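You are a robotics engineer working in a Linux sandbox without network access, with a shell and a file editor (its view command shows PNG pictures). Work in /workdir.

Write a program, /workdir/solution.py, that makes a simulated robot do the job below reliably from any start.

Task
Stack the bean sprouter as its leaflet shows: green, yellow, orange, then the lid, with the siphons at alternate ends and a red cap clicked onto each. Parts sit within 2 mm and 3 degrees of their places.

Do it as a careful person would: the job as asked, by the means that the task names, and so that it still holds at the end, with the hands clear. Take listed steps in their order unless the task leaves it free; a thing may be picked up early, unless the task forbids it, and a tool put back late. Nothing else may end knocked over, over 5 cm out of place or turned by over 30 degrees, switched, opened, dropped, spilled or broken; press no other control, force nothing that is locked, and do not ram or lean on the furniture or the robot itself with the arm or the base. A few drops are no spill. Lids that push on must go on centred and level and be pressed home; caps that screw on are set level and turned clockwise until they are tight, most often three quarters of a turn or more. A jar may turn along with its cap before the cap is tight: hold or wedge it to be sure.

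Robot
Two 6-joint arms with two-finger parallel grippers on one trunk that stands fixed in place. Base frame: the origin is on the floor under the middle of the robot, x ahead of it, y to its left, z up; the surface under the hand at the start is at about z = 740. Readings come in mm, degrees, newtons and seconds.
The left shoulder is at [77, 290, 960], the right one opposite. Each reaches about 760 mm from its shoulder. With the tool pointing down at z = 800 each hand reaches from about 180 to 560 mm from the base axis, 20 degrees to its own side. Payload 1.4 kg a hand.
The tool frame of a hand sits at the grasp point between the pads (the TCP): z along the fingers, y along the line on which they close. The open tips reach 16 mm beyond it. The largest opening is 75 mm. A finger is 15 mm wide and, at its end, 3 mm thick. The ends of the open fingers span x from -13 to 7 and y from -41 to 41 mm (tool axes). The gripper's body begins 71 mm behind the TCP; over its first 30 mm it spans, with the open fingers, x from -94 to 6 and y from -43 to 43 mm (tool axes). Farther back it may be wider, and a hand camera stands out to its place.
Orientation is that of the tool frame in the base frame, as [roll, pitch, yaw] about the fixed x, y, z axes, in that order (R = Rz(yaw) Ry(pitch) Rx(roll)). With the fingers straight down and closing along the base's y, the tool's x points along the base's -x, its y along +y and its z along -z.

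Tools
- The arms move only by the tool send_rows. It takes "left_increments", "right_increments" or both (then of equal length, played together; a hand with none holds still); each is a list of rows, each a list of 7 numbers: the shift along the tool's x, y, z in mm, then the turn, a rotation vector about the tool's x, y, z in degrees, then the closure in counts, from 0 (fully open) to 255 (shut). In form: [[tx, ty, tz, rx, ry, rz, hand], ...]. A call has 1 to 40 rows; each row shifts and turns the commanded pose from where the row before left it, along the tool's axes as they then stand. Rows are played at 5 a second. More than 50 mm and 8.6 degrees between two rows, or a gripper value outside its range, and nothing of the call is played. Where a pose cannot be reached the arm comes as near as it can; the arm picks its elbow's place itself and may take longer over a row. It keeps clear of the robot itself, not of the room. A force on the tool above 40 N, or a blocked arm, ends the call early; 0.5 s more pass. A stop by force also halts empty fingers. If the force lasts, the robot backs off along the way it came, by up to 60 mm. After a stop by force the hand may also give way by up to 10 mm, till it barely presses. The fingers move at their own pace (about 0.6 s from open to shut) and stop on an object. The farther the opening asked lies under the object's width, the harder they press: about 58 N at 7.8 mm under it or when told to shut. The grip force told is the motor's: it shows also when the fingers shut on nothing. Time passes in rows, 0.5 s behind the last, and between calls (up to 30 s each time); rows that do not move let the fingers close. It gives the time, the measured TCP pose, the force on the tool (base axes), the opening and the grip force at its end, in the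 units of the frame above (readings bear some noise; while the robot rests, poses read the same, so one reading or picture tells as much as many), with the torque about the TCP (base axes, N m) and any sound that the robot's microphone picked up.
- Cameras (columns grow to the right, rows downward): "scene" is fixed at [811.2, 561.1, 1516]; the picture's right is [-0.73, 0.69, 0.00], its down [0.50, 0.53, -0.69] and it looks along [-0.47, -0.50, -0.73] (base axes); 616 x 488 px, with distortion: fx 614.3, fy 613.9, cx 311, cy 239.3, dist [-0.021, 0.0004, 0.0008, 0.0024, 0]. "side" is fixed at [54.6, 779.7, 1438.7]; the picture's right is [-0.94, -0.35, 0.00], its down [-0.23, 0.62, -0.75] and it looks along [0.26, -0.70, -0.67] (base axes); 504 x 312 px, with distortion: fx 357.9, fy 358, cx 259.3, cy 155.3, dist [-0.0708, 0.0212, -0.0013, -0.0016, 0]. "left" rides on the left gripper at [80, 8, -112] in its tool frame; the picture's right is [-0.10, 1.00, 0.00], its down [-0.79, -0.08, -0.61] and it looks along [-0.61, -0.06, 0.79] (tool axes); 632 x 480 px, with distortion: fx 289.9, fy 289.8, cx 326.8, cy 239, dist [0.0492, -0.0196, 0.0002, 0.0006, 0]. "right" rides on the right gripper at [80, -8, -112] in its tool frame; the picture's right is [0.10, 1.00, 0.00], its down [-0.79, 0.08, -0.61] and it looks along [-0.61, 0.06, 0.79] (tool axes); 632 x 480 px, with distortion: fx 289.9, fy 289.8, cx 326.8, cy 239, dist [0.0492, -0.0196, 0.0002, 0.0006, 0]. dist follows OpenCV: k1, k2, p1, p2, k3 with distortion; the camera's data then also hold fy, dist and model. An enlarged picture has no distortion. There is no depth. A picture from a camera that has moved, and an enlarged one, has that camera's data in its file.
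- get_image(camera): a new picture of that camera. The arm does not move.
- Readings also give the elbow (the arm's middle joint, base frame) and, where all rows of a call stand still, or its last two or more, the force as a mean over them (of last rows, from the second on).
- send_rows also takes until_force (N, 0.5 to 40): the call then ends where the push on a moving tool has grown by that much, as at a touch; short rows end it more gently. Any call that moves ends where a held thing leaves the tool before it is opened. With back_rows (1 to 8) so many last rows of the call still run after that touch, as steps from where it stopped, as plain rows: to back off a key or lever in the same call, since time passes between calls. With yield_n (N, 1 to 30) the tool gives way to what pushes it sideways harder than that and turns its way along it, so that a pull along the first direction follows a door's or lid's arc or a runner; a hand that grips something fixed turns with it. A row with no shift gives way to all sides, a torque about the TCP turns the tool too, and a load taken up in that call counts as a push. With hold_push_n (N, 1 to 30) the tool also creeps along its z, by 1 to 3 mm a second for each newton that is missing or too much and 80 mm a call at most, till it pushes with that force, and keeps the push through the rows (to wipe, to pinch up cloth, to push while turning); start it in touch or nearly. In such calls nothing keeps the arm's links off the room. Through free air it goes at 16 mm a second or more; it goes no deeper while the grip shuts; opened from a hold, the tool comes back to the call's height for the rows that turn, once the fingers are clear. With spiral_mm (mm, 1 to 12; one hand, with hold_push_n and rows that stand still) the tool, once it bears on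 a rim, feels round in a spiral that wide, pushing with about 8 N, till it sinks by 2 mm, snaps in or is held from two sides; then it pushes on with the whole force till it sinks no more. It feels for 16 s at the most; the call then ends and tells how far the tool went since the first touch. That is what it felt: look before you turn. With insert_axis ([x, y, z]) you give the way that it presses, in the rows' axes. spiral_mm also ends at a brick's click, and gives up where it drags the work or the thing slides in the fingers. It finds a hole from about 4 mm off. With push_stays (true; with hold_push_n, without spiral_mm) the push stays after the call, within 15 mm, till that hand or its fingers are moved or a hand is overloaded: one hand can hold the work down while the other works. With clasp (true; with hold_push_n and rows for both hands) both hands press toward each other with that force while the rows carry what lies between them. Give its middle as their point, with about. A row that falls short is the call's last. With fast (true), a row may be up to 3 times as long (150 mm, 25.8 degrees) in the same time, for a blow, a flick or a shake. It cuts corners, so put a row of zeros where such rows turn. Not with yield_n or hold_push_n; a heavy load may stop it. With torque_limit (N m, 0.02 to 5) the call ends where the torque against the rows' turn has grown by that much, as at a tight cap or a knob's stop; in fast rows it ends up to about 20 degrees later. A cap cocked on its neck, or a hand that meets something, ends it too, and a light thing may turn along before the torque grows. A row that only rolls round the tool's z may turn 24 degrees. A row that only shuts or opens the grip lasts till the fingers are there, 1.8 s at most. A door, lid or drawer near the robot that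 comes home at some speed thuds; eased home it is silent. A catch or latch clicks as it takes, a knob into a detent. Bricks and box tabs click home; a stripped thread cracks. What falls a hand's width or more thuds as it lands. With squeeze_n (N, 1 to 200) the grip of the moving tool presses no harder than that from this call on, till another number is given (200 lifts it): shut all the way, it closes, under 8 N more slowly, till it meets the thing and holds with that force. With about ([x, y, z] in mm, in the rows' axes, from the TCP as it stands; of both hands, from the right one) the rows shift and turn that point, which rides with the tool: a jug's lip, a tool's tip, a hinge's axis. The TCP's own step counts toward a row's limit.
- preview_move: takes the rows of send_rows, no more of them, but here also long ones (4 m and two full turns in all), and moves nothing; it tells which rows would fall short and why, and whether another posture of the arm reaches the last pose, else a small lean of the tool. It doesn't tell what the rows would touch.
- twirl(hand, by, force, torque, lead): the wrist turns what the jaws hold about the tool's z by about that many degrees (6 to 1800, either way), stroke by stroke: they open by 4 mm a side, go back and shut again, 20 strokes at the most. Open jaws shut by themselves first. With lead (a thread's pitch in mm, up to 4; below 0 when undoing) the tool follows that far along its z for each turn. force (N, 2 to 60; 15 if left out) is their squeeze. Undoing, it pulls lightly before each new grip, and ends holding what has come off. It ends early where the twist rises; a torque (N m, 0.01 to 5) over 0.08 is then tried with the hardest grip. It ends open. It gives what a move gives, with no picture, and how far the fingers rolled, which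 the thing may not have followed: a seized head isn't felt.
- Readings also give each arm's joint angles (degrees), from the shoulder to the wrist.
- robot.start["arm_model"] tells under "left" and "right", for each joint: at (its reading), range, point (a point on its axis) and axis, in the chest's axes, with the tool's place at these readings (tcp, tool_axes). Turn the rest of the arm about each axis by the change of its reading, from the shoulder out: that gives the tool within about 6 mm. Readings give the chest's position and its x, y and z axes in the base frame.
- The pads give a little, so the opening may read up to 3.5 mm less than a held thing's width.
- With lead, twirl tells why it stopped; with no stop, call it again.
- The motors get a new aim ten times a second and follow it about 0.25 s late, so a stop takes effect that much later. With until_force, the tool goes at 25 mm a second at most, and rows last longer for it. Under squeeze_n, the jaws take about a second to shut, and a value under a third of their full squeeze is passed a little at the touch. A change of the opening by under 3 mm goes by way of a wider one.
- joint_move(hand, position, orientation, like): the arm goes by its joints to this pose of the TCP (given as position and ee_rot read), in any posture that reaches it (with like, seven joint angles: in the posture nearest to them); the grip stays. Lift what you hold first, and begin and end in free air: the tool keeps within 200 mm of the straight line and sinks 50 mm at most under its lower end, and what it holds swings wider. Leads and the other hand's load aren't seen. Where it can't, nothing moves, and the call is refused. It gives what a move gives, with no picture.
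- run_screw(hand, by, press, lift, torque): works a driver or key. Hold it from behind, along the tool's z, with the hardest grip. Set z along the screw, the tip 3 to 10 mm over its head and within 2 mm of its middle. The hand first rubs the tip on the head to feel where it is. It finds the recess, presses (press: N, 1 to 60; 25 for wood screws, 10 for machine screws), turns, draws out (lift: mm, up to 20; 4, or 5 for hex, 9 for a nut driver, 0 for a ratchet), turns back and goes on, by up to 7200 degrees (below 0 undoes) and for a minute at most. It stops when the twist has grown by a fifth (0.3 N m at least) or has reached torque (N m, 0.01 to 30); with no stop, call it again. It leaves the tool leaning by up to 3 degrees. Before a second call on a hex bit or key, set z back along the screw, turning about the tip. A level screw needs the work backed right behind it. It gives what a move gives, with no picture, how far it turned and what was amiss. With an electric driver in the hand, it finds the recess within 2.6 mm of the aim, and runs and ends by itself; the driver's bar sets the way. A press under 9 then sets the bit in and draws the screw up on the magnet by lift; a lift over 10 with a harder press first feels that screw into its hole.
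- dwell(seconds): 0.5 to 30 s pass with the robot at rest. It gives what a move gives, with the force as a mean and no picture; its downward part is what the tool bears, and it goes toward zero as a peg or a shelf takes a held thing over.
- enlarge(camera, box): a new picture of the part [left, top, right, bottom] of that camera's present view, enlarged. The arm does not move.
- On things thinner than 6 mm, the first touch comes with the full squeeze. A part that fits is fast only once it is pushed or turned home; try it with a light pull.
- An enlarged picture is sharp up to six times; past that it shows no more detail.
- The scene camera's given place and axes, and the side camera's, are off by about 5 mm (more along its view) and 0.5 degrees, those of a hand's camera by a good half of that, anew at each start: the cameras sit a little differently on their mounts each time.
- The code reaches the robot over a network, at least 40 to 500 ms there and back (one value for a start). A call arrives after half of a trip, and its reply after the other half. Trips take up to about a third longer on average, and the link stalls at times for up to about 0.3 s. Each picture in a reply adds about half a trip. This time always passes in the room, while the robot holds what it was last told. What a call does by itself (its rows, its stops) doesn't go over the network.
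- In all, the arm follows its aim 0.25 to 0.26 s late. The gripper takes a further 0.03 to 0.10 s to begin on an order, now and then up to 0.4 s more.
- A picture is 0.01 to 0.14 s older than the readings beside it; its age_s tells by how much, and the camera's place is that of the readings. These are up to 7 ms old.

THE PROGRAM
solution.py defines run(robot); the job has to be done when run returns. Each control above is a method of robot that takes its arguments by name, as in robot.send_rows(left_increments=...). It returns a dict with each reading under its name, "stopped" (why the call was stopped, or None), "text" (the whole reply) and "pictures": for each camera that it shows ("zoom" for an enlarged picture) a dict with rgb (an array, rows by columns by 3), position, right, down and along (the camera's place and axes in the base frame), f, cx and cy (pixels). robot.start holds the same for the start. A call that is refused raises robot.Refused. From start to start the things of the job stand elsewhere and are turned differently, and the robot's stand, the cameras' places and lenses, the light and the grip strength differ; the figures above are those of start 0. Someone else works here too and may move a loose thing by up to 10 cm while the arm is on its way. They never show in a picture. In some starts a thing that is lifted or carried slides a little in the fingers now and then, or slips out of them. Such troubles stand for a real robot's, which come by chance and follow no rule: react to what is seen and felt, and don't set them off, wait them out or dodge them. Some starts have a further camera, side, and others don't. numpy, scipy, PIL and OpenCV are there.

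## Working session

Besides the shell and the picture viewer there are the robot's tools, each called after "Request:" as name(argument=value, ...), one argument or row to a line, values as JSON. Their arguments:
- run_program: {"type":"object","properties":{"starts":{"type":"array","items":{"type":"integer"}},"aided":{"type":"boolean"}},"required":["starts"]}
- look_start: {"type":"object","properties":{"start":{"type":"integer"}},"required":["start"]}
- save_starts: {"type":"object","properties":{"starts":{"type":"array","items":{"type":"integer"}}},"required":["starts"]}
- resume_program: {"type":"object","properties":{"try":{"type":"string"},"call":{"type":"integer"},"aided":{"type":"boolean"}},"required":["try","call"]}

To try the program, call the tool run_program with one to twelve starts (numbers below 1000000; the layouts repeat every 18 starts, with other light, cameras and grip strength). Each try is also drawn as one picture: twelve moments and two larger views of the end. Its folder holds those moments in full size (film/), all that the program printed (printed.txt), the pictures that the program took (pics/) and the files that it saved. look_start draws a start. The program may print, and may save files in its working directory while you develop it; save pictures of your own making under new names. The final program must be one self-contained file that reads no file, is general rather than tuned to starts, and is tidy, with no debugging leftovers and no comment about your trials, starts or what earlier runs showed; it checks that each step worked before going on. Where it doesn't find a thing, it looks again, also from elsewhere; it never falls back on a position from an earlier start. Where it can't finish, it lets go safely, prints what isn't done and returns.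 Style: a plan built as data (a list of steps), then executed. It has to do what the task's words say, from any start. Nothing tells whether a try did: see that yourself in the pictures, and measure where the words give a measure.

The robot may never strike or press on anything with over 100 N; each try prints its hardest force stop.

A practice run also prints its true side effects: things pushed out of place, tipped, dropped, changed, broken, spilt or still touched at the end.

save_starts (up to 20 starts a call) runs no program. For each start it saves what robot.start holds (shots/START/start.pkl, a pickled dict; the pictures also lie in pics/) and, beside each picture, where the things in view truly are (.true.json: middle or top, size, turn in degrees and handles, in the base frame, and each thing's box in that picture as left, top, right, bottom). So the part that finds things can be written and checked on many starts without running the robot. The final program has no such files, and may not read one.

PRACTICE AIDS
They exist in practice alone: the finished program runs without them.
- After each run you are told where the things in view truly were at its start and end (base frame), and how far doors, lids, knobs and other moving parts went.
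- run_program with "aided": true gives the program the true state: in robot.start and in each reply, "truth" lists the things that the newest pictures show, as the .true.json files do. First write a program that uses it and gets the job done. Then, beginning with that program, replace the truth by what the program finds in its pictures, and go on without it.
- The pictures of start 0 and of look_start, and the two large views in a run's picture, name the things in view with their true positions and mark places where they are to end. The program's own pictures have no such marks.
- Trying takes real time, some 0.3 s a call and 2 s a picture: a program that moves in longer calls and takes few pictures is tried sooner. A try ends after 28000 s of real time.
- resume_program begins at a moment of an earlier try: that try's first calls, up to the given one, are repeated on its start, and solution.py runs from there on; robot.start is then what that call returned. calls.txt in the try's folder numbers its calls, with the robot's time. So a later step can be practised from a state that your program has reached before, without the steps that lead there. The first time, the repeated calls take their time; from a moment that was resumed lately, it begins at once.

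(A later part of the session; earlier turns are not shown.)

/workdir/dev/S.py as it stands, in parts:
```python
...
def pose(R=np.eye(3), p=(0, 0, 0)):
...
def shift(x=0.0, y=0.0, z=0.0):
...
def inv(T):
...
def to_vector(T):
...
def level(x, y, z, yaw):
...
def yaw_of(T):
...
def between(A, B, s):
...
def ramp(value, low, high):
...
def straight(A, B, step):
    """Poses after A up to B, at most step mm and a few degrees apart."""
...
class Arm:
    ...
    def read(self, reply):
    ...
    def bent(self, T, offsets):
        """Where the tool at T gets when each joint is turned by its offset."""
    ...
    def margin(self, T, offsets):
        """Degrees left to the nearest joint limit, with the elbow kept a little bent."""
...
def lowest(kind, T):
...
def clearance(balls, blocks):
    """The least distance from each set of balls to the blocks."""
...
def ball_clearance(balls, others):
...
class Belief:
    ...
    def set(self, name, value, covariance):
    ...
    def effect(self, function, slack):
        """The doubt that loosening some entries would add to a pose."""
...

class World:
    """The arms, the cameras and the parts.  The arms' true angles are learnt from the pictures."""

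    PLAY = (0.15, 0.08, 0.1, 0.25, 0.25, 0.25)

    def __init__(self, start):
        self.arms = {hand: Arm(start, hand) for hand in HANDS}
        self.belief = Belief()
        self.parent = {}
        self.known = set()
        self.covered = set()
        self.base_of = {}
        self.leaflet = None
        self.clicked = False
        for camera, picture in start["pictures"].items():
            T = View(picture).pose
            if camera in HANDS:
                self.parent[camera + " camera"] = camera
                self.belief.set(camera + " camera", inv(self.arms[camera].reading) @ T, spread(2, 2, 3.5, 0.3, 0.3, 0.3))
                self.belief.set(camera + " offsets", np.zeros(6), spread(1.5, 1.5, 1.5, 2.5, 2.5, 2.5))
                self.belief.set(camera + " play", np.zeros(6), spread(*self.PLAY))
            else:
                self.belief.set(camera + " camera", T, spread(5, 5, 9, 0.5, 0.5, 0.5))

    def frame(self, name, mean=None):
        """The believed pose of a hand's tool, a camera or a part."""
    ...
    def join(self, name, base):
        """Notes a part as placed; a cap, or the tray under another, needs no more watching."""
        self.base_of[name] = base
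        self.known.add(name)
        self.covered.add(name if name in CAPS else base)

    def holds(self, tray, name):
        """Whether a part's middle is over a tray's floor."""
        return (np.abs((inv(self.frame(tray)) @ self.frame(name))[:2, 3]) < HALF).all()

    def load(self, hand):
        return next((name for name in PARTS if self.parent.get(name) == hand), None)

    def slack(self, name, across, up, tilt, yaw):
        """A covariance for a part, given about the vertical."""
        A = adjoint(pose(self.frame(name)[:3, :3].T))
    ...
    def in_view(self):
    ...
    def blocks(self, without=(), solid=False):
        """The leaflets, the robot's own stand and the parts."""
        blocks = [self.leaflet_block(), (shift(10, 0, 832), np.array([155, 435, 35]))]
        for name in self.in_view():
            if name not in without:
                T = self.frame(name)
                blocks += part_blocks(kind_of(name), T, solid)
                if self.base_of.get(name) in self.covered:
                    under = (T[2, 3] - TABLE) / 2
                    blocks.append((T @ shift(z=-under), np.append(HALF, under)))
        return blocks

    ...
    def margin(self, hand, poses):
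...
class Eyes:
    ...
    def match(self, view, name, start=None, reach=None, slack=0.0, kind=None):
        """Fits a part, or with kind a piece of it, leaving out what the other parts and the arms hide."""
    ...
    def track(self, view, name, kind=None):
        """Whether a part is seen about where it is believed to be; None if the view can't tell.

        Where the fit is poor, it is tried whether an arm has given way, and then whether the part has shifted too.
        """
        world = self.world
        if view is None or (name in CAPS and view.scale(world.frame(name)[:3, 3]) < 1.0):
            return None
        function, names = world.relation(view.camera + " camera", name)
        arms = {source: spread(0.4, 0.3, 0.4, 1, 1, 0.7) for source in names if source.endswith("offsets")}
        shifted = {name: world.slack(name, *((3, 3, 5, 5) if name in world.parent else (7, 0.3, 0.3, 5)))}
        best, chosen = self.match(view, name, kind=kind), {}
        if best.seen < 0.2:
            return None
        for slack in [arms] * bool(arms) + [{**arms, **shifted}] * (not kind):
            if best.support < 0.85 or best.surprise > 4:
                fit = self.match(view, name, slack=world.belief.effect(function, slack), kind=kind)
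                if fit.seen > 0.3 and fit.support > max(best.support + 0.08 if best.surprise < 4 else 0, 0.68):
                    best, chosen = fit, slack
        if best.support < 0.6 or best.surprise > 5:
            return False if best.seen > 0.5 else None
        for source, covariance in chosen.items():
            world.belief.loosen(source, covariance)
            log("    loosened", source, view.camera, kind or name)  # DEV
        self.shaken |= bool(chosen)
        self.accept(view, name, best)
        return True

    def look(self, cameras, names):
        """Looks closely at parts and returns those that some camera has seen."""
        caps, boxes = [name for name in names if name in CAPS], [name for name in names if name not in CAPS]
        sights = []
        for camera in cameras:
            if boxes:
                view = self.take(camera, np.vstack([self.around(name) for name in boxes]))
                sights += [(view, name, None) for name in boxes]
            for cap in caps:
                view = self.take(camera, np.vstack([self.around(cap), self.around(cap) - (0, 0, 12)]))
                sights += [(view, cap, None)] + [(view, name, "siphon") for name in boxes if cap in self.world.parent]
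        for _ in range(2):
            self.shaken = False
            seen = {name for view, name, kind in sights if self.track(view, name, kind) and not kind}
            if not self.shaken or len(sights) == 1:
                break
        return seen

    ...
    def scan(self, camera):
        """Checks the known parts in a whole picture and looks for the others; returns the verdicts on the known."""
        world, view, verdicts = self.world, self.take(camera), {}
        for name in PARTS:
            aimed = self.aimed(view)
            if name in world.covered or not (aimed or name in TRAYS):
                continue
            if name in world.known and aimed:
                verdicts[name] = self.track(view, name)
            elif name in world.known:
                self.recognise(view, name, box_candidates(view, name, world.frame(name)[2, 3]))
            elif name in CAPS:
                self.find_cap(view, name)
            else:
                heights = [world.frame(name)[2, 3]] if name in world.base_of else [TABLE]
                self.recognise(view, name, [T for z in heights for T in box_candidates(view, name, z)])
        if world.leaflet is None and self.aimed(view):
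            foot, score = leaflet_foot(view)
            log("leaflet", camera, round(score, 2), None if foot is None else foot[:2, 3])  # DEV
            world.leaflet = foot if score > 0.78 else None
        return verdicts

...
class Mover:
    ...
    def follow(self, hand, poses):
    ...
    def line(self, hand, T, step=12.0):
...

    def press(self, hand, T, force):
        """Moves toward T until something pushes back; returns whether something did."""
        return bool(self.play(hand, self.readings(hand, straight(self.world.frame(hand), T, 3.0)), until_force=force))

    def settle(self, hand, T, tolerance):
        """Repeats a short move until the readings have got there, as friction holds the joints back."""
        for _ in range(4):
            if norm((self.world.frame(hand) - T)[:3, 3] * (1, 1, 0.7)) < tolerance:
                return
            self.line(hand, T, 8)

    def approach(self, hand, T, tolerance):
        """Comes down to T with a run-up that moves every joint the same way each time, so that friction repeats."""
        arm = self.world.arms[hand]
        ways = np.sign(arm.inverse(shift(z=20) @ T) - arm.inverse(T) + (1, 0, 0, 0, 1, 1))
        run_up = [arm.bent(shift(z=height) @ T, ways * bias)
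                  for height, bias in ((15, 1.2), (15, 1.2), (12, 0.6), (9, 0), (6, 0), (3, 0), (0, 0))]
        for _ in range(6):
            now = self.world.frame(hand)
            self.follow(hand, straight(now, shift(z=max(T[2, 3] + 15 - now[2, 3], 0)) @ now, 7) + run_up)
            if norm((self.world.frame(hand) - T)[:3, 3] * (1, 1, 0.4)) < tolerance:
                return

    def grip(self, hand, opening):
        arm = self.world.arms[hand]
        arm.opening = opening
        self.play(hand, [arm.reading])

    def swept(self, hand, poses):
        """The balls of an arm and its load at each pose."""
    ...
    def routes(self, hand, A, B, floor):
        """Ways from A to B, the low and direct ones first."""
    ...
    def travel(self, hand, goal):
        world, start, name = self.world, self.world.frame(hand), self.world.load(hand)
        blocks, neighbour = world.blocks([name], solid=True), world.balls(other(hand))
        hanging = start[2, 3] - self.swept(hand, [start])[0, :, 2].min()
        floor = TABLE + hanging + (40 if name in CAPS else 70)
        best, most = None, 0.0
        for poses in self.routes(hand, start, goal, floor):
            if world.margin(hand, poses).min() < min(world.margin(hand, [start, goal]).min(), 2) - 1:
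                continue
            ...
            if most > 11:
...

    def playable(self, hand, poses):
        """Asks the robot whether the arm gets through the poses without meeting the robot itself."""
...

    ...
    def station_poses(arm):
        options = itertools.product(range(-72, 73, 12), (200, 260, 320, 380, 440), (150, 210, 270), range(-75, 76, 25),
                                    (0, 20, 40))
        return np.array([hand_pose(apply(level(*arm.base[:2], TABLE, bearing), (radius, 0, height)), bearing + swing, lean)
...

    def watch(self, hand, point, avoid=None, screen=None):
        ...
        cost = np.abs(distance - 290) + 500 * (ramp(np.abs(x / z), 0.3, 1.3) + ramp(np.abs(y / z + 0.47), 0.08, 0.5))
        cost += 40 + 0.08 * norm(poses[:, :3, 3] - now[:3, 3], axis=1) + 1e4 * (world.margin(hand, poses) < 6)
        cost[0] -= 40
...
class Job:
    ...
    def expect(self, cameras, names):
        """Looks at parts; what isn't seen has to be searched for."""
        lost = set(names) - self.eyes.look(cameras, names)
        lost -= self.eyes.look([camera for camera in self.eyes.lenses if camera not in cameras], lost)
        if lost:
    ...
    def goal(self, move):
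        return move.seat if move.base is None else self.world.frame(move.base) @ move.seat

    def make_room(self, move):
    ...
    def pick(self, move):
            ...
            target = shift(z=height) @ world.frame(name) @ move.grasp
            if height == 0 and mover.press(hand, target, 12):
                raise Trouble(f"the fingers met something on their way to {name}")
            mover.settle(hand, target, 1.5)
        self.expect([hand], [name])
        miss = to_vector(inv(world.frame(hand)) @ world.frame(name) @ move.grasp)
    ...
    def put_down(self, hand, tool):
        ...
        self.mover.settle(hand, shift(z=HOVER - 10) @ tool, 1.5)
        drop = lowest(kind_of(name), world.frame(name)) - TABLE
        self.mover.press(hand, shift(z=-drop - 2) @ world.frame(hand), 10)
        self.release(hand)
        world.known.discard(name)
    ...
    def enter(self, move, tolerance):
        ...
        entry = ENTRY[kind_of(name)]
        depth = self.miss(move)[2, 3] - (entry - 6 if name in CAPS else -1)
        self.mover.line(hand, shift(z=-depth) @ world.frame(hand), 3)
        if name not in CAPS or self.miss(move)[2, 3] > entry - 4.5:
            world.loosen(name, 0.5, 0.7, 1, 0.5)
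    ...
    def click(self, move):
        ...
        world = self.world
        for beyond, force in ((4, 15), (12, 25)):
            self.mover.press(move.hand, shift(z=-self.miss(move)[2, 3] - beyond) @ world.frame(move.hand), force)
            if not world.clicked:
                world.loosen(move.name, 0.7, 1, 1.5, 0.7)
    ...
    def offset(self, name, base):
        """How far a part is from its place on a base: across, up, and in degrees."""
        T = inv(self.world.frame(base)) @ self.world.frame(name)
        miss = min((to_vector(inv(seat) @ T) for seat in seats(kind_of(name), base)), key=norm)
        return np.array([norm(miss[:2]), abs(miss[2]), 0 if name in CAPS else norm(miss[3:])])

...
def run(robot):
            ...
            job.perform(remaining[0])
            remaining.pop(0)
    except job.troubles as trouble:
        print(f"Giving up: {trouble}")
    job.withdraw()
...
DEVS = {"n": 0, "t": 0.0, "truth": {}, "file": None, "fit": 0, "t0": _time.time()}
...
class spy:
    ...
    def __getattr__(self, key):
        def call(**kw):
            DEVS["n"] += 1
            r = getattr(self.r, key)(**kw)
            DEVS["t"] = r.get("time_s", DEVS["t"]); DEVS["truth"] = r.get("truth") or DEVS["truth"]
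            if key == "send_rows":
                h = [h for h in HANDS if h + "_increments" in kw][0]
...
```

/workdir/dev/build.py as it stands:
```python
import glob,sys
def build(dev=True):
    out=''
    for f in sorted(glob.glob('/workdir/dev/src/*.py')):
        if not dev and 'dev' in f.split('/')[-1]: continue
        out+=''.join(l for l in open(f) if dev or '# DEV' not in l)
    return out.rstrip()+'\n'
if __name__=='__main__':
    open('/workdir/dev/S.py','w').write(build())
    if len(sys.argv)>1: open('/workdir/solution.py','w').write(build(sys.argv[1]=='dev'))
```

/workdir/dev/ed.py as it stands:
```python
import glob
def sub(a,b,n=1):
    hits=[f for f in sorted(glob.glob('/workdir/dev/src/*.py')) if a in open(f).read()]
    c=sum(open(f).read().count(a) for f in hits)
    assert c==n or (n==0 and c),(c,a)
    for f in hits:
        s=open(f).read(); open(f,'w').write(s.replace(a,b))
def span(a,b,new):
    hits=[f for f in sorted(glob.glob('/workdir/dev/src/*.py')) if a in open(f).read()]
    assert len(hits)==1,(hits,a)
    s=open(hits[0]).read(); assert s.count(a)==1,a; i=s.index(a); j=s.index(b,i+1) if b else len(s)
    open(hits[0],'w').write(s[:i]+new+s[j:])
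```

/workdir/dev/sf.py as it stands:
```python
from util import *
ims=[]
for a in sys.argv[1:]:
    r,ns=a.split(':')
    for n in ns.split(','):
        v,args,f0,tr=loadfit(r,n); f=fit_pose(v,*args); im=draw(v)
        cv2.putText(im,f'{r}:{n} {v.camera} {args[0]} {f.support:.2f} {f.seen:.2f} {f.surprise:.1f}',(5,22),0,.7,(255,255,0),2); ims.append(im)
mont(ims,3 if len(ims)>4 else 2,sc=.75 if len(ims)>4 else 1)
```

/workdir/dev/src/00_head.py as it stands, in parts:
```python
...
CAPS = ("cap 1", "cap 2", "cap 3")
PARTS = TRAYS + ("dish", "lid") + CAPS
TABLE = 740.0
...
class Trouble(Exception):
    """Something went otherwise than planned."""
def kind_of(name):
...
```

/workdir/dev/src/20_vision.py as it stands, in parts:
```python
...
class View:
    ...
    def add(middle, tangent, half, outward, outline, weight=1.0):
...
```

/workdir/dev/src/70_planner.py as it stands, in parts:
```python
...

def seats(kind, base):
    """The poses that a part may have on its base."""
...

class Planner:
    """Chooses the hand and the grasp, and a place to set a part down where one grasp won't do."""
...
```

```bash
cd /workdir; dev/sm 19_1 19_2 | cut -c1-200 | head -150
```

```text
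== 19_1
24 MOVE green left cost 1.1 lean 10 (-1.9 -0.3) (-0.8 0.6) (-0.2 -0.1) E[0.4 -0.9 2.3] (-0.3 -0.4) E[-0.1 -0.1 1.8] S[0.2 1 0.4] 
79 MOVE cap 3 right cost 2.9 lean 20 (-1.3 1.2) (-0.8 0) E[-1 0.3 8.3] 
129 MOVE yellow right cost 1.1 lean 10 (0.5 1.1) (-0.3 1) (0.2 -0.1) E[-0.2 0 0.4] S[0.3 0.1 0.4] 
175 MOVE cap 1 right cost 1.6 lean 0 (0.5 -1.2) (-1.3 -1.1) (0 0) E[1 0.2 7.1] 
228 MOVE orange left cost 2.2 lean 20 
247 PRINT orange onto yellow: orange has left the fingers 
251 MOVE orange left cost 2.8 lean 20 
262 PRINT orange onto yellow: orange has left the fingers 
266 MOVE orange left cost 3.4 lean 20 (0 0.3) E[0.1 -0.3 3.5] (0.1 -0.1) E[0.5 0 0.7] S[0.6 0.5 0.3] 
313 MOVE cap 2 right cost 2.9 lean 20 
344 PRINT cap onto orange: cap 2 not seen where expected 366 missing {'orange'} 370 missing {'orange'} 376 missing {'orange'} 382 missing {'orange'} 388 missing {'orange'} 393 missing {'orange'} 398 m
454 PRINT cap onto orange: can't find orange 461 missing {'orange'} 465 missing {'orange'} 470 missing {'orange'} 475 missing {'orange'} 480 missing {'orange'} 485 missing {'orange'} 490 missing {'ora
545 PRINT cap onto orange: can't find orange 
545 PRINT Giving up: too many attempts 
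549 PRINT Not done: cap onto orange 
549 PRINT Not done: lid onto orange 

== 19_2
19 MOVE green left cost 1.7 lean 20 (-0.4 -0.6) E[-0.7 -0.9 0.6] (1.5 -0.1) (-0.2 -0.9) (-0.1 -0.6) E[-0.6 -0.8 0.7] (0.5 -0.5) (-0.7 0.1) E[-0.8 -0.8 0.6] (0.5 0.2) E[-0.7 -0.4 0.4] S[0.4 0.9 0.3] 
102 MOVE cap 1 left cost 2 lean 10 (0.5 0.7) (0.4 0.1) E[0 0.2 8.9] 
156 MOVE yellow right cost 5 lean 30 (0.1 0.9) (0.5 0.8) (0.4 -0.6) E[0.2 1 0.5] (1.7 0.7) (0 -0.3) E[0.5 0.4 2.3] S[0.8 0.5 0.1] 
215 MOVE cap 3 left cost 4.3 lean 30 (-0.5 -0.4) E[-0.7 -0.5 9.2] 
256 MOVE orange left cost 3.1 lean 30 (-0.7 -0.7) (0.1 0) E[-0.2 -0.1 1.2] S[0.2 0.7 0.2] 
299 MOVE cap 2 left cost 5.1 lean 30 
313 PRINT cap onto orange: the fingers met something on their way to cap 2 
318 MOVE cap 2 left cost 4.8 lean 30 
327 PRINT cap onto orange: the fingers met something on their way to cap 2 
332 MOVE cap 2 left cost 5.3 lean 30 
341 PRINT cap onto orange: the fingers met something on their way to cap 2 
346 MOVE cap 2 left cost 5.5 lean 10 (-0.8 -1) (0 -0.2) E[1.4 3.2 14.3] (1.6 1.5) (-0.8 -3.4) (-0.1 1.5) (0.3 0.7) E[1.5 4.1 14.5] (1.1 1.7) (-0.5 -2.2) (0 0.6) E[0.9 3.8 14.5] (-0.5 0.2) E[0.8 3 14.3
818 PRINT cap onto orange: cap 2 doesn't go into its place 849 missing {'orange'} 854 missing {'orange'} 862 missing {'orange'} 870 missing {'orange'} 878 missing {'orange'} 884 missing {'orange'} 891
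970 PRINT cap onto orange: can't find orange 980 missing {'orange'} 986 missing {'orange'} 993 missing {'orange'} 1000 missing {'orange'} 1007 missing {'orange'} 1014 missing {'orange'} 1021 missing {
1097 PRINT cap onto orange: can't find orange 
1097 PRINT Giving up: too many attempts 
1101 PRINT Not done: cap onto orange 
1101 PRINT Not done: lid onto orange 
```

```bash
cd /workdir; W=150 dev/lg 19_2 360 420 'preview' | sed -E 's/true \[.*err/err/' | head -120
```

```text
360 fit#473 left cap sup 1.00 seen 0.33 sur 0.1 sc 8.7 d [0 0 0 0.2 0 0] err [2.1 -9.9 1.2]
361 fit#474 right orange sup 0.32 seen 0.25 sur 0.2 sc 2.6 d [0.9 -0.1 -0.7 0 -0.1 0.1] err [3.8 -11.9 0.4]
361 fit#475 right orange sup 0.32 seen 0.25 sur 0.1 sc 2.6 d [0.9 0 -0.7 0.1 0 0.1] err [3.7 -12 0.4]
361 fit#476 right orange sup 0.34 seen 0.25 sur 0.2 sc 2.6 d [1.2 0.4 -0.5 0 0 0.6] err [3.4 -12.4 0.6]
364 fit#477 scene orange sup 0.91 seen 1.00 sur 1.2 sc 2.2 d [0.3 0.2 0 0 0.1 -0.1] err [4.3 -12.3 1.2]
364 fit#478 side orange sup 0.82 seen 0.86 sur 1.1 sc 1.8 d [0.1 -0.1 0.4 -0.2 0 0.1] err [4.2 -12.2 1.6]
364 fit#479 side orange sup 0.81 seen 0.85 sur 0.5 sc 1.8 d [-0.3 0.4 0.1 -0.2 0.1 0.3] err [4.6 -12.7 1.2]
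366 rows left 39 [512.6 110.9 931.9] F [-3 1.2 -0.6] gap 14.6 
372 fit#480 left orange sup 0.87 seen 0.86 sur 1.5 sc 2.4 d [0.7 0.8 -6 -0.4 -0.3 -0.5] err [3.8 -13.1 -4.6]
372 fit#481 left cap sup 0.82 seen 0.33 sur 0.1 sc 8.7 d [0 0 0 0 0.1 0] err [4.9 -11.8 1.8]
372 fit#482 left cap sup 0.85 seen 0.33 sur 0.7 sc 8.7 d [0 -0.3 -0.4 -2.7 -2.2 0] err [5.3 -12.1 1.3]
372 fit#483 left siphon sup 0.99 seen 1.00 sur 0.9 sc 6.3 d [0 -0.2 0.1 -0.2 -0.1 0] 
372 fit#484 right orange sup 0.72 seen 0.99 sur 0.9 sc 2.6 d [1.6 0.2 0.3 0.1 -0.2 0] err [3.1 -12.5 1.7]
372 fit#485 right orange sup 0.72 seen 0.99 sur 0.8 sc 2.6 d [1.8 0.5 0.5 0.1 -0.3 -0.1] err [2.9 -12.8 1.8]
372 fit#486 right orange sup 0.69 seen 0.99 sur 0.7 sc 2.6 d [1.9 0.7 0.5 0.2 -0.3 -0.3] err [2.8 -13 1.9]
372 fit#487 right cap sup 0.86 seen 0.51 sur 0.7 sc 3.9 d [-0.2 -0.5 -0.6 0.4 0 0] err [5.1 -11.3 1.1]
372 fit#488 right siphon sup 1.00 seen 0.40 sur 0.6 sc 3.7 d [-0.1 -0.1 0.1 0 -0.1 0] 
372 fit#489 scene orange sup 0.79 seen 0.68 sur 0.5 sc 2.2 d [0.1 0 -0.1 0 0 0] err [4.6 -12.4 1.4]
372 fit#490 scene orange sup 0.79 seen 0.68 sur 0.1 sc 2.2 d [0.2 0 -0.1 0 0 -0.1] err [4.5 -12.3 1.4]
372 fit#491 scene cap sup 0.96 seen 0.26 sur 0.8 sc 3.7 d [0.1 0.1 0.1 -0.4 0.2 0] err [4.8 -11.7 1.4]
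373 rows left 7 [514.9 110.6 894.9] F [5.6 -1.7 0.1] gap 14.6 
374 rows left 10 [514.4 109.3 898.3] F [-0.5 -0.4 1] gap 14.6 
375 rows left 9 [514.5 108.7 896.4] F [2.4 0 1.5] gap 14.6 
376 rows left 10 [512.9 110.1 896.1] F [1.3 0.1 0] gap 14.6 
377 rows left 10 [515.6 110.5 896.8] F [4.8 -1.9 -0.2] gap 14.6 
378 rows left 10 [514.9 109.3 896.8] F [4.3 -1.7 0.6] gap 14.6 
382 fit#492 left orange sup 0.98 seen 0.80 sur 1.3 sc 2.3 d [-1 -2.1 0.9 0.1 0.1 0.2] err [5.7 -10.2 2.3]
382 fit#493 left cap sup 1.00 seen 0.33 sur 0.2 sc 8.7 d [0 0 0 0 0.1 0] err [4.1 -11.2 1.2]
382 fit#494 right orange sup 0.71 seen 0.91 sur 0.9 sc 2.6 d [0.9 0 -0.1 0.1 -0.1 0] err [3.7 -12.2 1.3]
382 fit#495 right orange sup 0.68 seen 0.91 sur 0.6 sc 2.6 d [1.2 0.4 0 0.1 -0.1 0] err [3.4 -12.6 1.4]
382 fit#496 right orange sup 0.66 seen 0.91 sur 0.5 sc 2.6 d [1.5 1 0.2 0.2 -0.1 0] err [3.1 -13.2 1.6]
382 fit#497 right cap sup 0.73 seen 0.51 sur 0.3 sc 3.8 d [-0.1 -0.2 -0.1 0 0 0] err [4.1 -11 1.1]
382 fit#498 right cap sup 0.93 seen 0.45 sur 1 sc 3.8 d [-2.1 -4.5 -1.7 -0.8 0.1 0.2] err [6.3 -6.9 -0.5]
382 loosened right offsets right cap 2
382 loosened left offsets right cap 2
382 fit#499 left orange sup 0.97 seen 0.80 sur 1.4 sc 2.3 d [-1.3 -4.3 -1.5 -0.5 0.1 0.3] err [6 -8.3 -0.1]
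382 fit#500 left cap sup 1.00 seen 0.33 sur 0.1 sc 8.7 d [0 0 0 0 0 0] err [4.1 -11.2 1]
382 fit#501 right orange sup 0.71 seen 0.91 sur 1 sc 2.6 d [0.6 1.2 0.2 0.2 0 -0.1] err [4 -13.4 1.6]
382 fit#502 right orange sup 0.69 seen 0.91 sur 0.9 sc 2.6 d [1.1 2.1 0.5 0.2 -0.1 -0.1] err [3.4 -14.3 1.9]
382 fit#503 right orange sup 0.70 seen 0.91 sur 0.7 sc 2.6 d [1.3 2.5 0.6 0.2 -0.1 -0.1] err [3.2 -14.7 2]
382 fit#504 right cap sup 0.78 seen 0.51 sur 0.5 sc 3.8 d [-0.1 -0.4 -0.2 0 0 0] err [4.3 -10.8 0.9]
382 fit#505 right cap sup 0.93 seen 0.45 sur 1 sc 3.8 d [-1.8 -3.9 -1.5 -0.8 0.1 0.2] err [6 -7.5 -0.4]
382 loosened right offsets right cap 2
382 loosened left offsets right cap 2
382 miss [-0.8 -1 14 -0.9 0.1 0]
383 rows left 10 [512.9 108.5 898.6] F [6.3 -1.4 0.8] gap 14.6 
384 rows left 10 [514 108.4 899.1] F [3.5 -1.1 1] gap 14.6 
388 fit#506 left orange sup 0.96 seen 0.80 sur 1.2 sc 2.3 d [-1.3 -3.8 -1.6 -0.6 0.1 0.3] err [6 -8.8 -0.2]
388 fit#507 left cap sup 1.00 seen 0.33 sur 0.1 sc 8.7 d [0 0 0 0 0.1 0] err [4.1 -11.8 1.7]
388 fit#508 right orange sup 0.70 seen 0.92 sur 0.9 sc 2.6 d [0.9 1.1 0.3 0.1 0 0] err [3.6 -13.3 1.7]
388 fit#509 right orange sup 0.73 seen 0.91 sur 0.4 sc 2.6 d [0.9 -0.1 -0.1 0.1 -0.1 0] err [3.7 -12.2 1.3]
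388 fit#510 right orange sup 0.71 seen 0.92 sur 0.7 sc 2.6 d [1.8 2.9 1 0.2 -0.1 -0.1] err [2.7 -15.1 2.4]
388 fit#511 right cap sup 0.73 seen 0.52 sur 0.4 sc 3.8 d [-0.1 -0.4 -0.1 0 0 0] err [4.2 -11.4 1.5]
388 fit#512 right cap sup 0.87 seen 0.45 sur 1 sc 3.8 d [-2 -4.5 -1.6 -0.9 0.2 0.2] err [6.2 -7.6 0.1]
388 loosened right offsets right cap 2
388 loosened left offsets right cap 2
388 fit#513 left orange sup 0.96 seen 0.80 sur 1.3 sc 2.3 d [-1.4 -4.1 -1.6 -0.7 0.1 0.2] err [6.1 -8.5 -0.1]
388 fit#514 left cap sup 1.00 seen 0.33 sur 0.1 sc 8.7 d [0 0 0 0 0 0] err [4.1 -11.8 1.6]
388 fit#515 right orange sup 0.71 seen 0.92 sur 1 sc 2.6 d [0.7 1.5 0.4 0.1 0 -0.1] err [3.9 -13.7 1.8]
388 fit#516 right orange sup 0.71 seen 0.92 sur 1.1 sc 2.6 d [1.3 2.8 0.8 0.2 -0.1 -0.1] err [3.2 -14.9 2.2]
388 fit#517 right orange sup 0.71 seen 0.92 sur 0.7 sc 2.6 d [1.7 3.6 1.2 0.2 -0.1 -0.1] err [2.8 -15.7 2.5]
388 fit#518 right cap sup 0.79 seen 0.52 sur 0.4 sc 3.8 d [-0.1 -0.4 -0.2 0 0 0] err [4.2 -11.4 1.5]
388 fit#519 right cap sup 0.89 seen 0.44 sur 0.9 sc 3.8 d [-1.8 -4.1 -1.6 -0.9 0.2 0.2] err [6 -7.9 0.2]
388 loosened right offsets right cap 2
388 loosened left offsets right cap 2
388 fit#520 right siphon sup 0.81 seen 0.16 sur 0.2 sc 3.7 d [0.3 0.2 -0.5 0 -0.1 0] 
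388 miss [0 -0.2 16.5 -0.3 0 0]
389 rows left 3 [512.7 107.2 894.5] F [4.2 -1.5 5] gap 14.6 
393 fit#521 left orange sup 0.96 seen 0.80 sur 1 sc 2.4 d [-0.3 -2.5 -2.2 -0.8 0 0] err [5 -10.1 -0.8]
393 fit#522 left cap sup 1.00 seen 0.34 sur 0.2 sc 8.7 d [0 0 0 0 0.2 0] err [3.9 -10.7 1.7]
393 fit#523 right orange sup 0.70 seen 0.91 sur 1 sc 2.6 d [0 0.9 1.3 0.1 0.1 0] err [4.5 -13.2 2.7]
393 fit#524 right orange sup 0.72 seen 0.91 sur 1 sc 2.6 d [0.6 2 1.7 0.1 0.1 0] err [3.9 -14.2 3.1]
393 fit#525 right orange sup 0.68 seen 0.91 sur 0.8 sc 2.6 d [1.2 3.2 2.2 0.1 0 0] err [3.3 -15.5 3.5]
393 fit#526 right cap sup 0.71 seen 0.48 sur 0.8 sc 3.8 d [-0.4 -0.4 0.2 -0.1 -0.1 0] err [4.3 -10.4 1.7]
393 fit#527 right cap sup 0.83 seen 0.46 sur 0.9 sc 3.8 d [-2 -3.8 -1 -0.7 0.2 0.2] err [6 -7.1 0.5]
393 fit#528 right cap sup 0.83 seen 0.46 sur 0.8 sc 3.8 d [-2.2 -4.4 -1.2 -1.3 0.2 0.2] err [6.3 -6.7 0.3]
393 loosened right offsets right cap 2
393 loosened left offsets right cap 2
393 fit#529 left orange sup 0.96 seen 0.80 sur 1.1 sc 2.4 d [-1.2 -3.4 -1.3 -0.6 0.1 0.2] err [5.9 -9.1 0.1]
393 fit#530 left cap sup 1.00 seen 0.34 sur 0.1 sc 8.7 d [0 0 0 0 0.1 0] err [3.9 -10.6 1.6]
393 fit#531 right orange sup 0.68 seen 0.91 sur 1.1 sc 2.6 d [0.7 1.2 0.1 0.1 0 -0.1] err [3.9 -13.5 1.5]
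393 fit#532 right orange sup 0.71 seen 0.91 sur 1.2 sc 2.6 d [1.5 2.5 0.6 0.1 -0.1 -0.1] err [3 -14.7 2]
393 fit#533 right orange sup 0.67 seen 0.91 sur 0.8 sc 2.6 d [2.3 4 1.1 0.1 -0.2 0] err [2.2 -16.2 2.5]
393 fit#534 right cap sup 0.86 seen 0.50 sur 0.4 sc 3.8 d [-0.2 -0.5 -0.2 0 0 0] err [4.2 -10.2 1.7]
393 enter [1.4 3.2 14.3 1.1 -0.1 0]
394 rows left 10 [515.3 112.1 893.2] F [3.5 -1.2 1.1] gap 14.6 
395 rows left 10 [514.9 108.2 897.8] F [2.1 -0.3 1.8] gap 14.6 
396 rows left 10 [512.8 109.8 895.8] F [3 -0.4 0.5] gap 14.6 
397 rows left 10 [514.7 108.5 898.4] F [2 -0.6 1] gap 14.6 
398 rows left 9 [514.6 109 896.9] F [2.5 -0.8 0.8] gap 14.6 
399 rows left 10 [513.3 109.6 897.2] F [0.4 -0.3 0.2] gap 14.6 
403 fit#535 left orange sup 0.96 seen 0.80 sur 0.9 sc 2.4 d [-1.1 -1.8 -0.5 0 0 0.2] err [5.7 -10.5 1]
403 fit#536 left cap sup 0.97 seen 0.34 sur 0.1 sc 8.7 d [0 0 0 0 0.1 0] err [4.8 -11 1.6]
403 fit#537 left siphon sup 0.62 seen 0.21 sur 1.4 sc 7.3 d [0 -0.2 0.2 0 -0.1 -0.1] 
403 fit#538 right orange sup 0.71 seen 0.91 sur 0.7 sc 2.6 d [0.4 0.3 0.4 0 0 0] err [4.2 -12.6 1.8]
403 fit#539 right orange sup 0.71 seen 0.91 sur 0.8 sc 2.6 d [0.9 1.2 0.7 0 0 0] err [3.7 -13.4 2.1]
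403 fit#540 right orange sup 0.70 seen 0.91 sur 0.7 sc 2.6 d [1.7 2.7 1.3 0 -0.1 0.1] err [2.9 -15 2.7]
403 fit#541 right cap sup 0.88 seen 0.51 sur 0.4 sc 3.8 d [-0.1 -0.3 0 0 -0.1 0] err [4.9 -10.9 1.5]
403 miss [1.6 1.5 17 0.2 0.2 0]
404 rows left 10 [514.8 111.2 896.6] F [3.3 -1 0.8] gap 14.6 
408 fit#542 left orange sup 0.94 seen 0.81 sur 0.8 sc 2.4 d [-0.3 -0.5 0.7 0.1 0 0.1] err [4.9 -11.8 2.1]
408 fit#543 left cap sup 0.97 seen 0.34 sur 0.2 sc 8.7 d [0 0 0 0 0.1 0] err [4.2 -11.8 1.3]
408 fit#544 left siphon sup 0.73 seen 0.26 sur 1.4 sc 7.4 d [0.1 -0.2 0.2 0 -0.1 -0.1] 
408 fit#545 left siphon sup 0.96 seen 0.25 sur 0.3 sc 7.4 d [0 -0.3 0.8 0 0 0] 
408 fit#546 right orange sup 0.76 seen 0.91 sur 0.5 sc 2.6 d [0.2 0.4 0.1 0 0 0] err [4.4 -12.7 1.5]
408 fit#547 right orange sup 0.74 seen 0.91 sur 0.8 sc 2.6 d [0.6 1.4 0.5 0.1 0 0] err [4 -13.7 1.9]
408 fit#548 right orange sup 0.73 seen 0.91 sur 0.7 sc 2.6 d [1.4 3 1 0.1 -0.1 0] err [3.1 -15.2 2.4]
408 fit#549 right cap sup 0.65 seen 0.52 sur 0.3 sc 3.8 d [0 -0.1 0 -0.1 0 0] err [4.2 -11.9 1.1]
408 fit#550 right cap sup 0.89 seen 0.45 sur 1.1 sc 3.8 d [-1.8 -4.2 -1.6 -1 0.1 0.2] err [6.2 -8 -0.4]
408 loosened right offsets right cap 2
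408 loosened left offsets right cap 2
408 fit#551 left orange sup 0.93 seen 0.81 sur 1.2 sc 2.4 d [-1.1 -3.9 -1.7 -0.6 0.1 0.3] err [5.9 -8.7 -0.3]
408 fit#552 left cap sup 0.97 seen 0.34 sur 0.2 sc 8.7 d [0 0 0 0 0.1 0] err [4.2 -11.8 1.1]
408 fit#553 left siphon sup 0.73 seen 0.26 sur 1.3 sc 7.4 d [0 -0.2 0.2 0 -0.1 -0.1] 
408 fit#554 left siphon sup 0.96 seen 0.25 sur 0.3 sc 7.4 d [-0.1 -0.2 0.8 0 0 0] 
408 fit#555 right orange sup 0.75 seen 0.91 sur 1.1 sc 2.6 d [0.7 1.5 0.4 0.1 0 0] err [3.9 -13.8 1.8]
408 fit#556 right orange sup 0.73 seen 0.91 sur 1 sc 2.6 d [1 2.4 0.6 0.2 0 -0.1] err [3.5 -14.6 2]
408 fit#557 right orange sup 0.76 seen 0.91 sur 0.8 sc 2.6 d [1.8 4.1 1.3 0.2 -0.1 0] err [2.7 -16.2 2.6]
408 fit#558 right cap sup 0.65 seen 0.51 sur 0.3 sc 3.8 d [-0.1 -0.3 -0.1 -0.1 0 0] err [4.3 -11.8 1]
408 fit#559 right cap sup 0.91 seen 0.45 sur 1.2 sc 3.7 d [-1.9 -4.2 -1.7 -1 0.1 0.2] err [6.3 -8 -0.5]
```

```bash
cd /workdir; python3 dev/sf.py 19_2:492,494,497,498
```

```text
(no output)
```

View /workdir/pics/a.png

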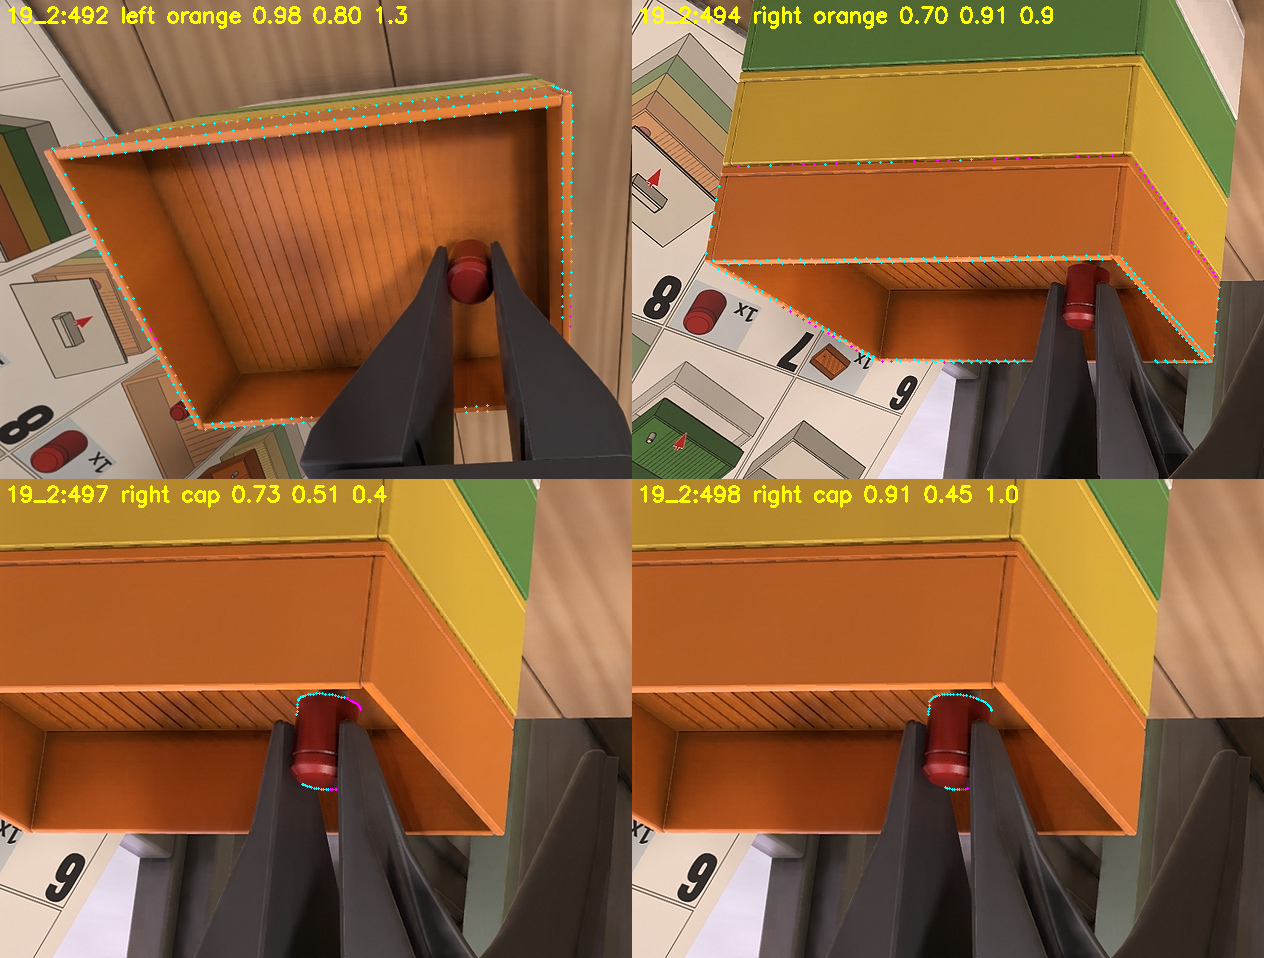

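```bash
cd /workdir; grep -h "rows" runs/019_start*/log.txt runs/015_start0/log.txt | grep -iE "force|touch|snap" | sed -E 's/ [0-9]+s [0-9]+r\] +/ /' | cut -c1-190 | head -30
```

```text
[122 rows right 5 [513.4 -19.8 818.6] F [0.4 1.9 7.3] gap 14.8  snap
[221 rows right 4 [433.8 -38.1 850.9] F [2.8 1.2 9.3] gap 14.4  snap
[350 rows right 10 [326.3  28.2 784.4] F [-0.3 -1.  -0.3] gap 14.5 stopped in row 7 (right hand): the force on the tool changed by as much as was asked; the commanded pose now lies on the ro
[149 rows left 5 [510.2 115.9 811.9] F [ 4.3 -1.   6.5] gap 14.6  snap
[249 rows left 5 [593.  110.7 840.7] F [ 0.5 -0.5  9.4] gap 14.6  snap
[313 rows left 11 [444.3  54.  787.3] F [-6.1  0.2  7.7] gap 34.4 stopped in row 7 (left hand): the force on the tool changed by as much as was asked; the commanded pose now lies on the row'
[327 rows left 11 [443.7  51.3 788.4] F [-3.1  0.8  3.8] gap 34.2 stopped in row 5 (left hand): the force on the tool changed by as much as was asked; the commanded pose now lies on the row'
[341 rows left 10 [442.1  49.1 788.1] F [-2.3 -0.3  3.6] gap 34.7 stopped in row 5 (left hand): the force on the tool changed by as much as was asked; the commanded pose now lies on the row'
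[826 rows left 9 [453.1  88.  797.4] F [0.2 0.4 2.2] gap 14.8 stopped in row 3 (left hand): the force on the tool changed by as much as was asked; the commanded pose now lies on the row's li
[117 rows left 8 [408.3  -0.2 813.7] F [-1.4  1.6  6.2] gap 14.9  snap
[224 rows left 8 [413.9  82.5 847.3] F [ 1.3 -1.6  8. ] gap 15.1  snap
[335 rows left 8 [410.9   1.6 885.7] F [0.6 0.9 6.4] gap 14.7  snap
```

```bash
cd /workdir/dev && python3 - <<'EOF'
from ed import *
# travel
span('        best, most = None, 0.0\n        for poses in self.routes', '    def playable', '''        best, most = None, 2.0
        for poses in self.routes(hand, start, goal, floor):
            if world.margin(hand, poses).min() < min(world.margin(hand, [start, goal]).min(), 2) - 1:
                continue
            path = np.array([start] + poses)
            balls = self.swept(hand, path)
            room = np.minimum(clearance(balls, blocks), ball_clearance(balls, neighbour) - 15)
            upright = [(norm((path - path[end])[:, :2], axis=(1, 2)) < 0.01) & (room > room[end] - 4) for end in (0, -1)]
            least = np.where(np.any(upright, 0), 12, room).min()
            if least > most + 0.5 and self.playable(hand, poses):
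                best, most = poses, least
            if most > 11:
                break
        if best is None:
            raise Trouble(f"no clear way for the {hand} hand")
        self.follow(hand, best)

''')
sub('''        for name in self.in_view():
            if name not in without:
                T = self.frame(name)''','''        for name in PARTS:
            if name in self.known.union(self.base_of) - self.covered.union(without):
                T = self.frame(name)''')
# approach gain
span('        run_up = [arm.bent', '    def grip', '''        for repeat in range(5):
            now = self.world.frame(hand)
            aim = between(T, now, 0.35 if repeat else 0)
            run_up = [arm.bent(shift(z=height) @ aim, ways * bias)
                      for height, bias in ((15, 1.2), (15, 1.2), (12, 0.6), (9, 0), (6, 0), (3, 0), (0, 0))]
            self.follow(hand, straight(now, shift(z=max(T[2, 3] + 15 - now[2, 3], 0)) @ now, 7) + run_up)
            if norm((self.world.frame(hand) - T)[:3, 3] * (1, 1, 0.3)) < tolerance + 0.1 * repeat:
                return

''')
span('    def press(self', '    def settle', '''    def lower(self, hand, depth):
        """A slow stroke downward; where it meets something, the soft arm presses by about 2 N for each mm left."""
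        self.line(hand, shift(z=-depth) @ self.world.frame(hand), 3)

''')
sub('''            if height == 0 and mover.press(hand, target, 12):
                raise Trouble(f"the fingers met something on their way to {name}")
            mover.settle(hand, target, 1.5)
''','''            mover.line(hand, target, 5)
            if world.frame(hand)[2, 3] - target[2, 3] > 10:
                raise Trouble(f"the fingers met something on their way to {name}")
            mover.settle(hand, target, 1.5)
''')
sub('''        drop = lowest(kind_of(name), world.frame(name)) - TABLE
        self.mover.press(hand, shift(z=-drop - 2) @ world.frame(hand), 10)
''','''        for _ in range(2):
            self.mover.lower(hand, max(lowest(kind_of(name), world.frame(name)) - TABLE, 0) + 1.5)
''')
sub('''        depth = self.miss(move)[2, 3] - (entry - 6 if name in CAPS else -1)
        self.mover.line(hand, shift(z=-depth) @ world.frame(hand), 3)
''','''        self.mover.lower(hand, self.miss(move)[2, 3] - (entry - 6 if name in CAPS else -1))
''')
sub('''        for beyond, force in ((4, 15), (12, 25)):
            self.mover.press(move.hand, shift(z=-self.miss(move)[2, 3] - beyond) @ world.frame(move.hand), force)
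''','''        for beyond in (4, 2, 2):
            self.mover.lower(move.hand, max(self.miss(move)[2, 3], 0) + beyond)
''')
# tracking hypotheses
sub('''        for slack in [arms] * bool(arms) + [{**arms, **shifted}] * (not kind):
''','''        slacks = [arms] * bool(arms) + [{**arms, **shifted}]
        for slack in [] if kind or (arms and name in CAPS and name in world.parent) else slacks:
''')
sub('''                fit = self.match(view, name, slack=world.belief.effect(function, slack), kind=kind)''','''                fit = self.match(view, name, slack=world.belief.effect(function, slack))''')
sub('''        lost = set(names) - self.eyes.look(cameras, names)
''','''        lost = set(names) - self.eyes.look(cameras, names) - set(CAPS).intersection(self.world.parent)
''')
sub('"""Looks at parts; what isn\'t seen has to be searched for."""','"""Looks at parts; what isn\'t seen has to be searched for, but a cap between the fingers is felt."""')
# watcher
sub('(150, 210, 270), range(-75, 76, 25),\n                                    (0, 20, 40))','(150, 210, 270, 330),\n                                    range(-75, 76, 25), (0, 20, 40))')
sub('''        cost += 40 + 0.08''','''        cost += 200 * ramp((cameras[:, 2, 3] - point[2]) / distance, 0.75, 0.35)
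        cost += 40 + 0.08''')
# stray
sub('''        self.leaflet = None
        self.clicked''','''        self.stray = pose()
        self.leaflet = None
        self.clicked''')
sub('''        self.covered.add(name if name in CAPS else base)
''','''        self.covered.add(name if name in CAPS else base)
        if name not in CAPS:
            seat, miss = self.seating(name, base)
            T = inv(seat) @ self.stray @ seat @ miss
            self.stray = level(*T[:2, 3], 0, yaw_of(T))

    def seating(self, name, base):
        """The seat on a base that a part is nearest to, and the part's pose in it."""
        T = inv(self.frame(base)) @ self.frame(name)
        return min(((seat, inv(seat) @ T) for seat in seats(kind_of(name), base)), key=lambda pair: norm(to_vector(pair[1])))
''')
sub('''        T = inv(self.world.frame(base)) @ self.world.frame(name)
        miss = min((to_vector(inv(seat) @ T) for seat in seats(kind_of(name), base)), key=norm)
''','''        miss = to_vector(self.world.seating(name, base)[1])
''')
sub('''        return move.seat if move.base is None else self.world.frame(move.base) @ move.seat
''','''        """Where a part is to go; trays and lid make up for half of what the stack has strayed from the dish."""
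        if move.base is None:
            return move.seat
        return self.world.frame(move.base) @ between(pose(), inv(self.world.stray), 0.5 * (move.name not in CAPS)) @ move.seat
''')
s=open('src/70_planner.py').read()
i=s.index('def seats('); j=s.index('class Planner')
blk=s[i:j]; open('src/70_planner.py','w').write(s[:i]+s[j:])
sub('class World:', blk+'class World:')
EOF
cd .. && python3 dev/build.py dev && python3 -c "import solution"
```

```text
(no output)
```

```bash
cd /workdir/dev && python3 - <<'EOF'
from ed import *
sub('''            DEVS["n"] += 1
''','''            DEVS["n"] += 1
            if DEVS["n"] - DEVS.get("last", 0) > 260:
                raise RuntimeError("dev abort")
''')
sub('''            remaining.pop(0)
''','''            remaining.pop(0)
            DEVS["last"] = DEVS["n"]  # DEV
''')
EOF
cd .. && python3 dev/build.py dev
```

```text
(no output)
```

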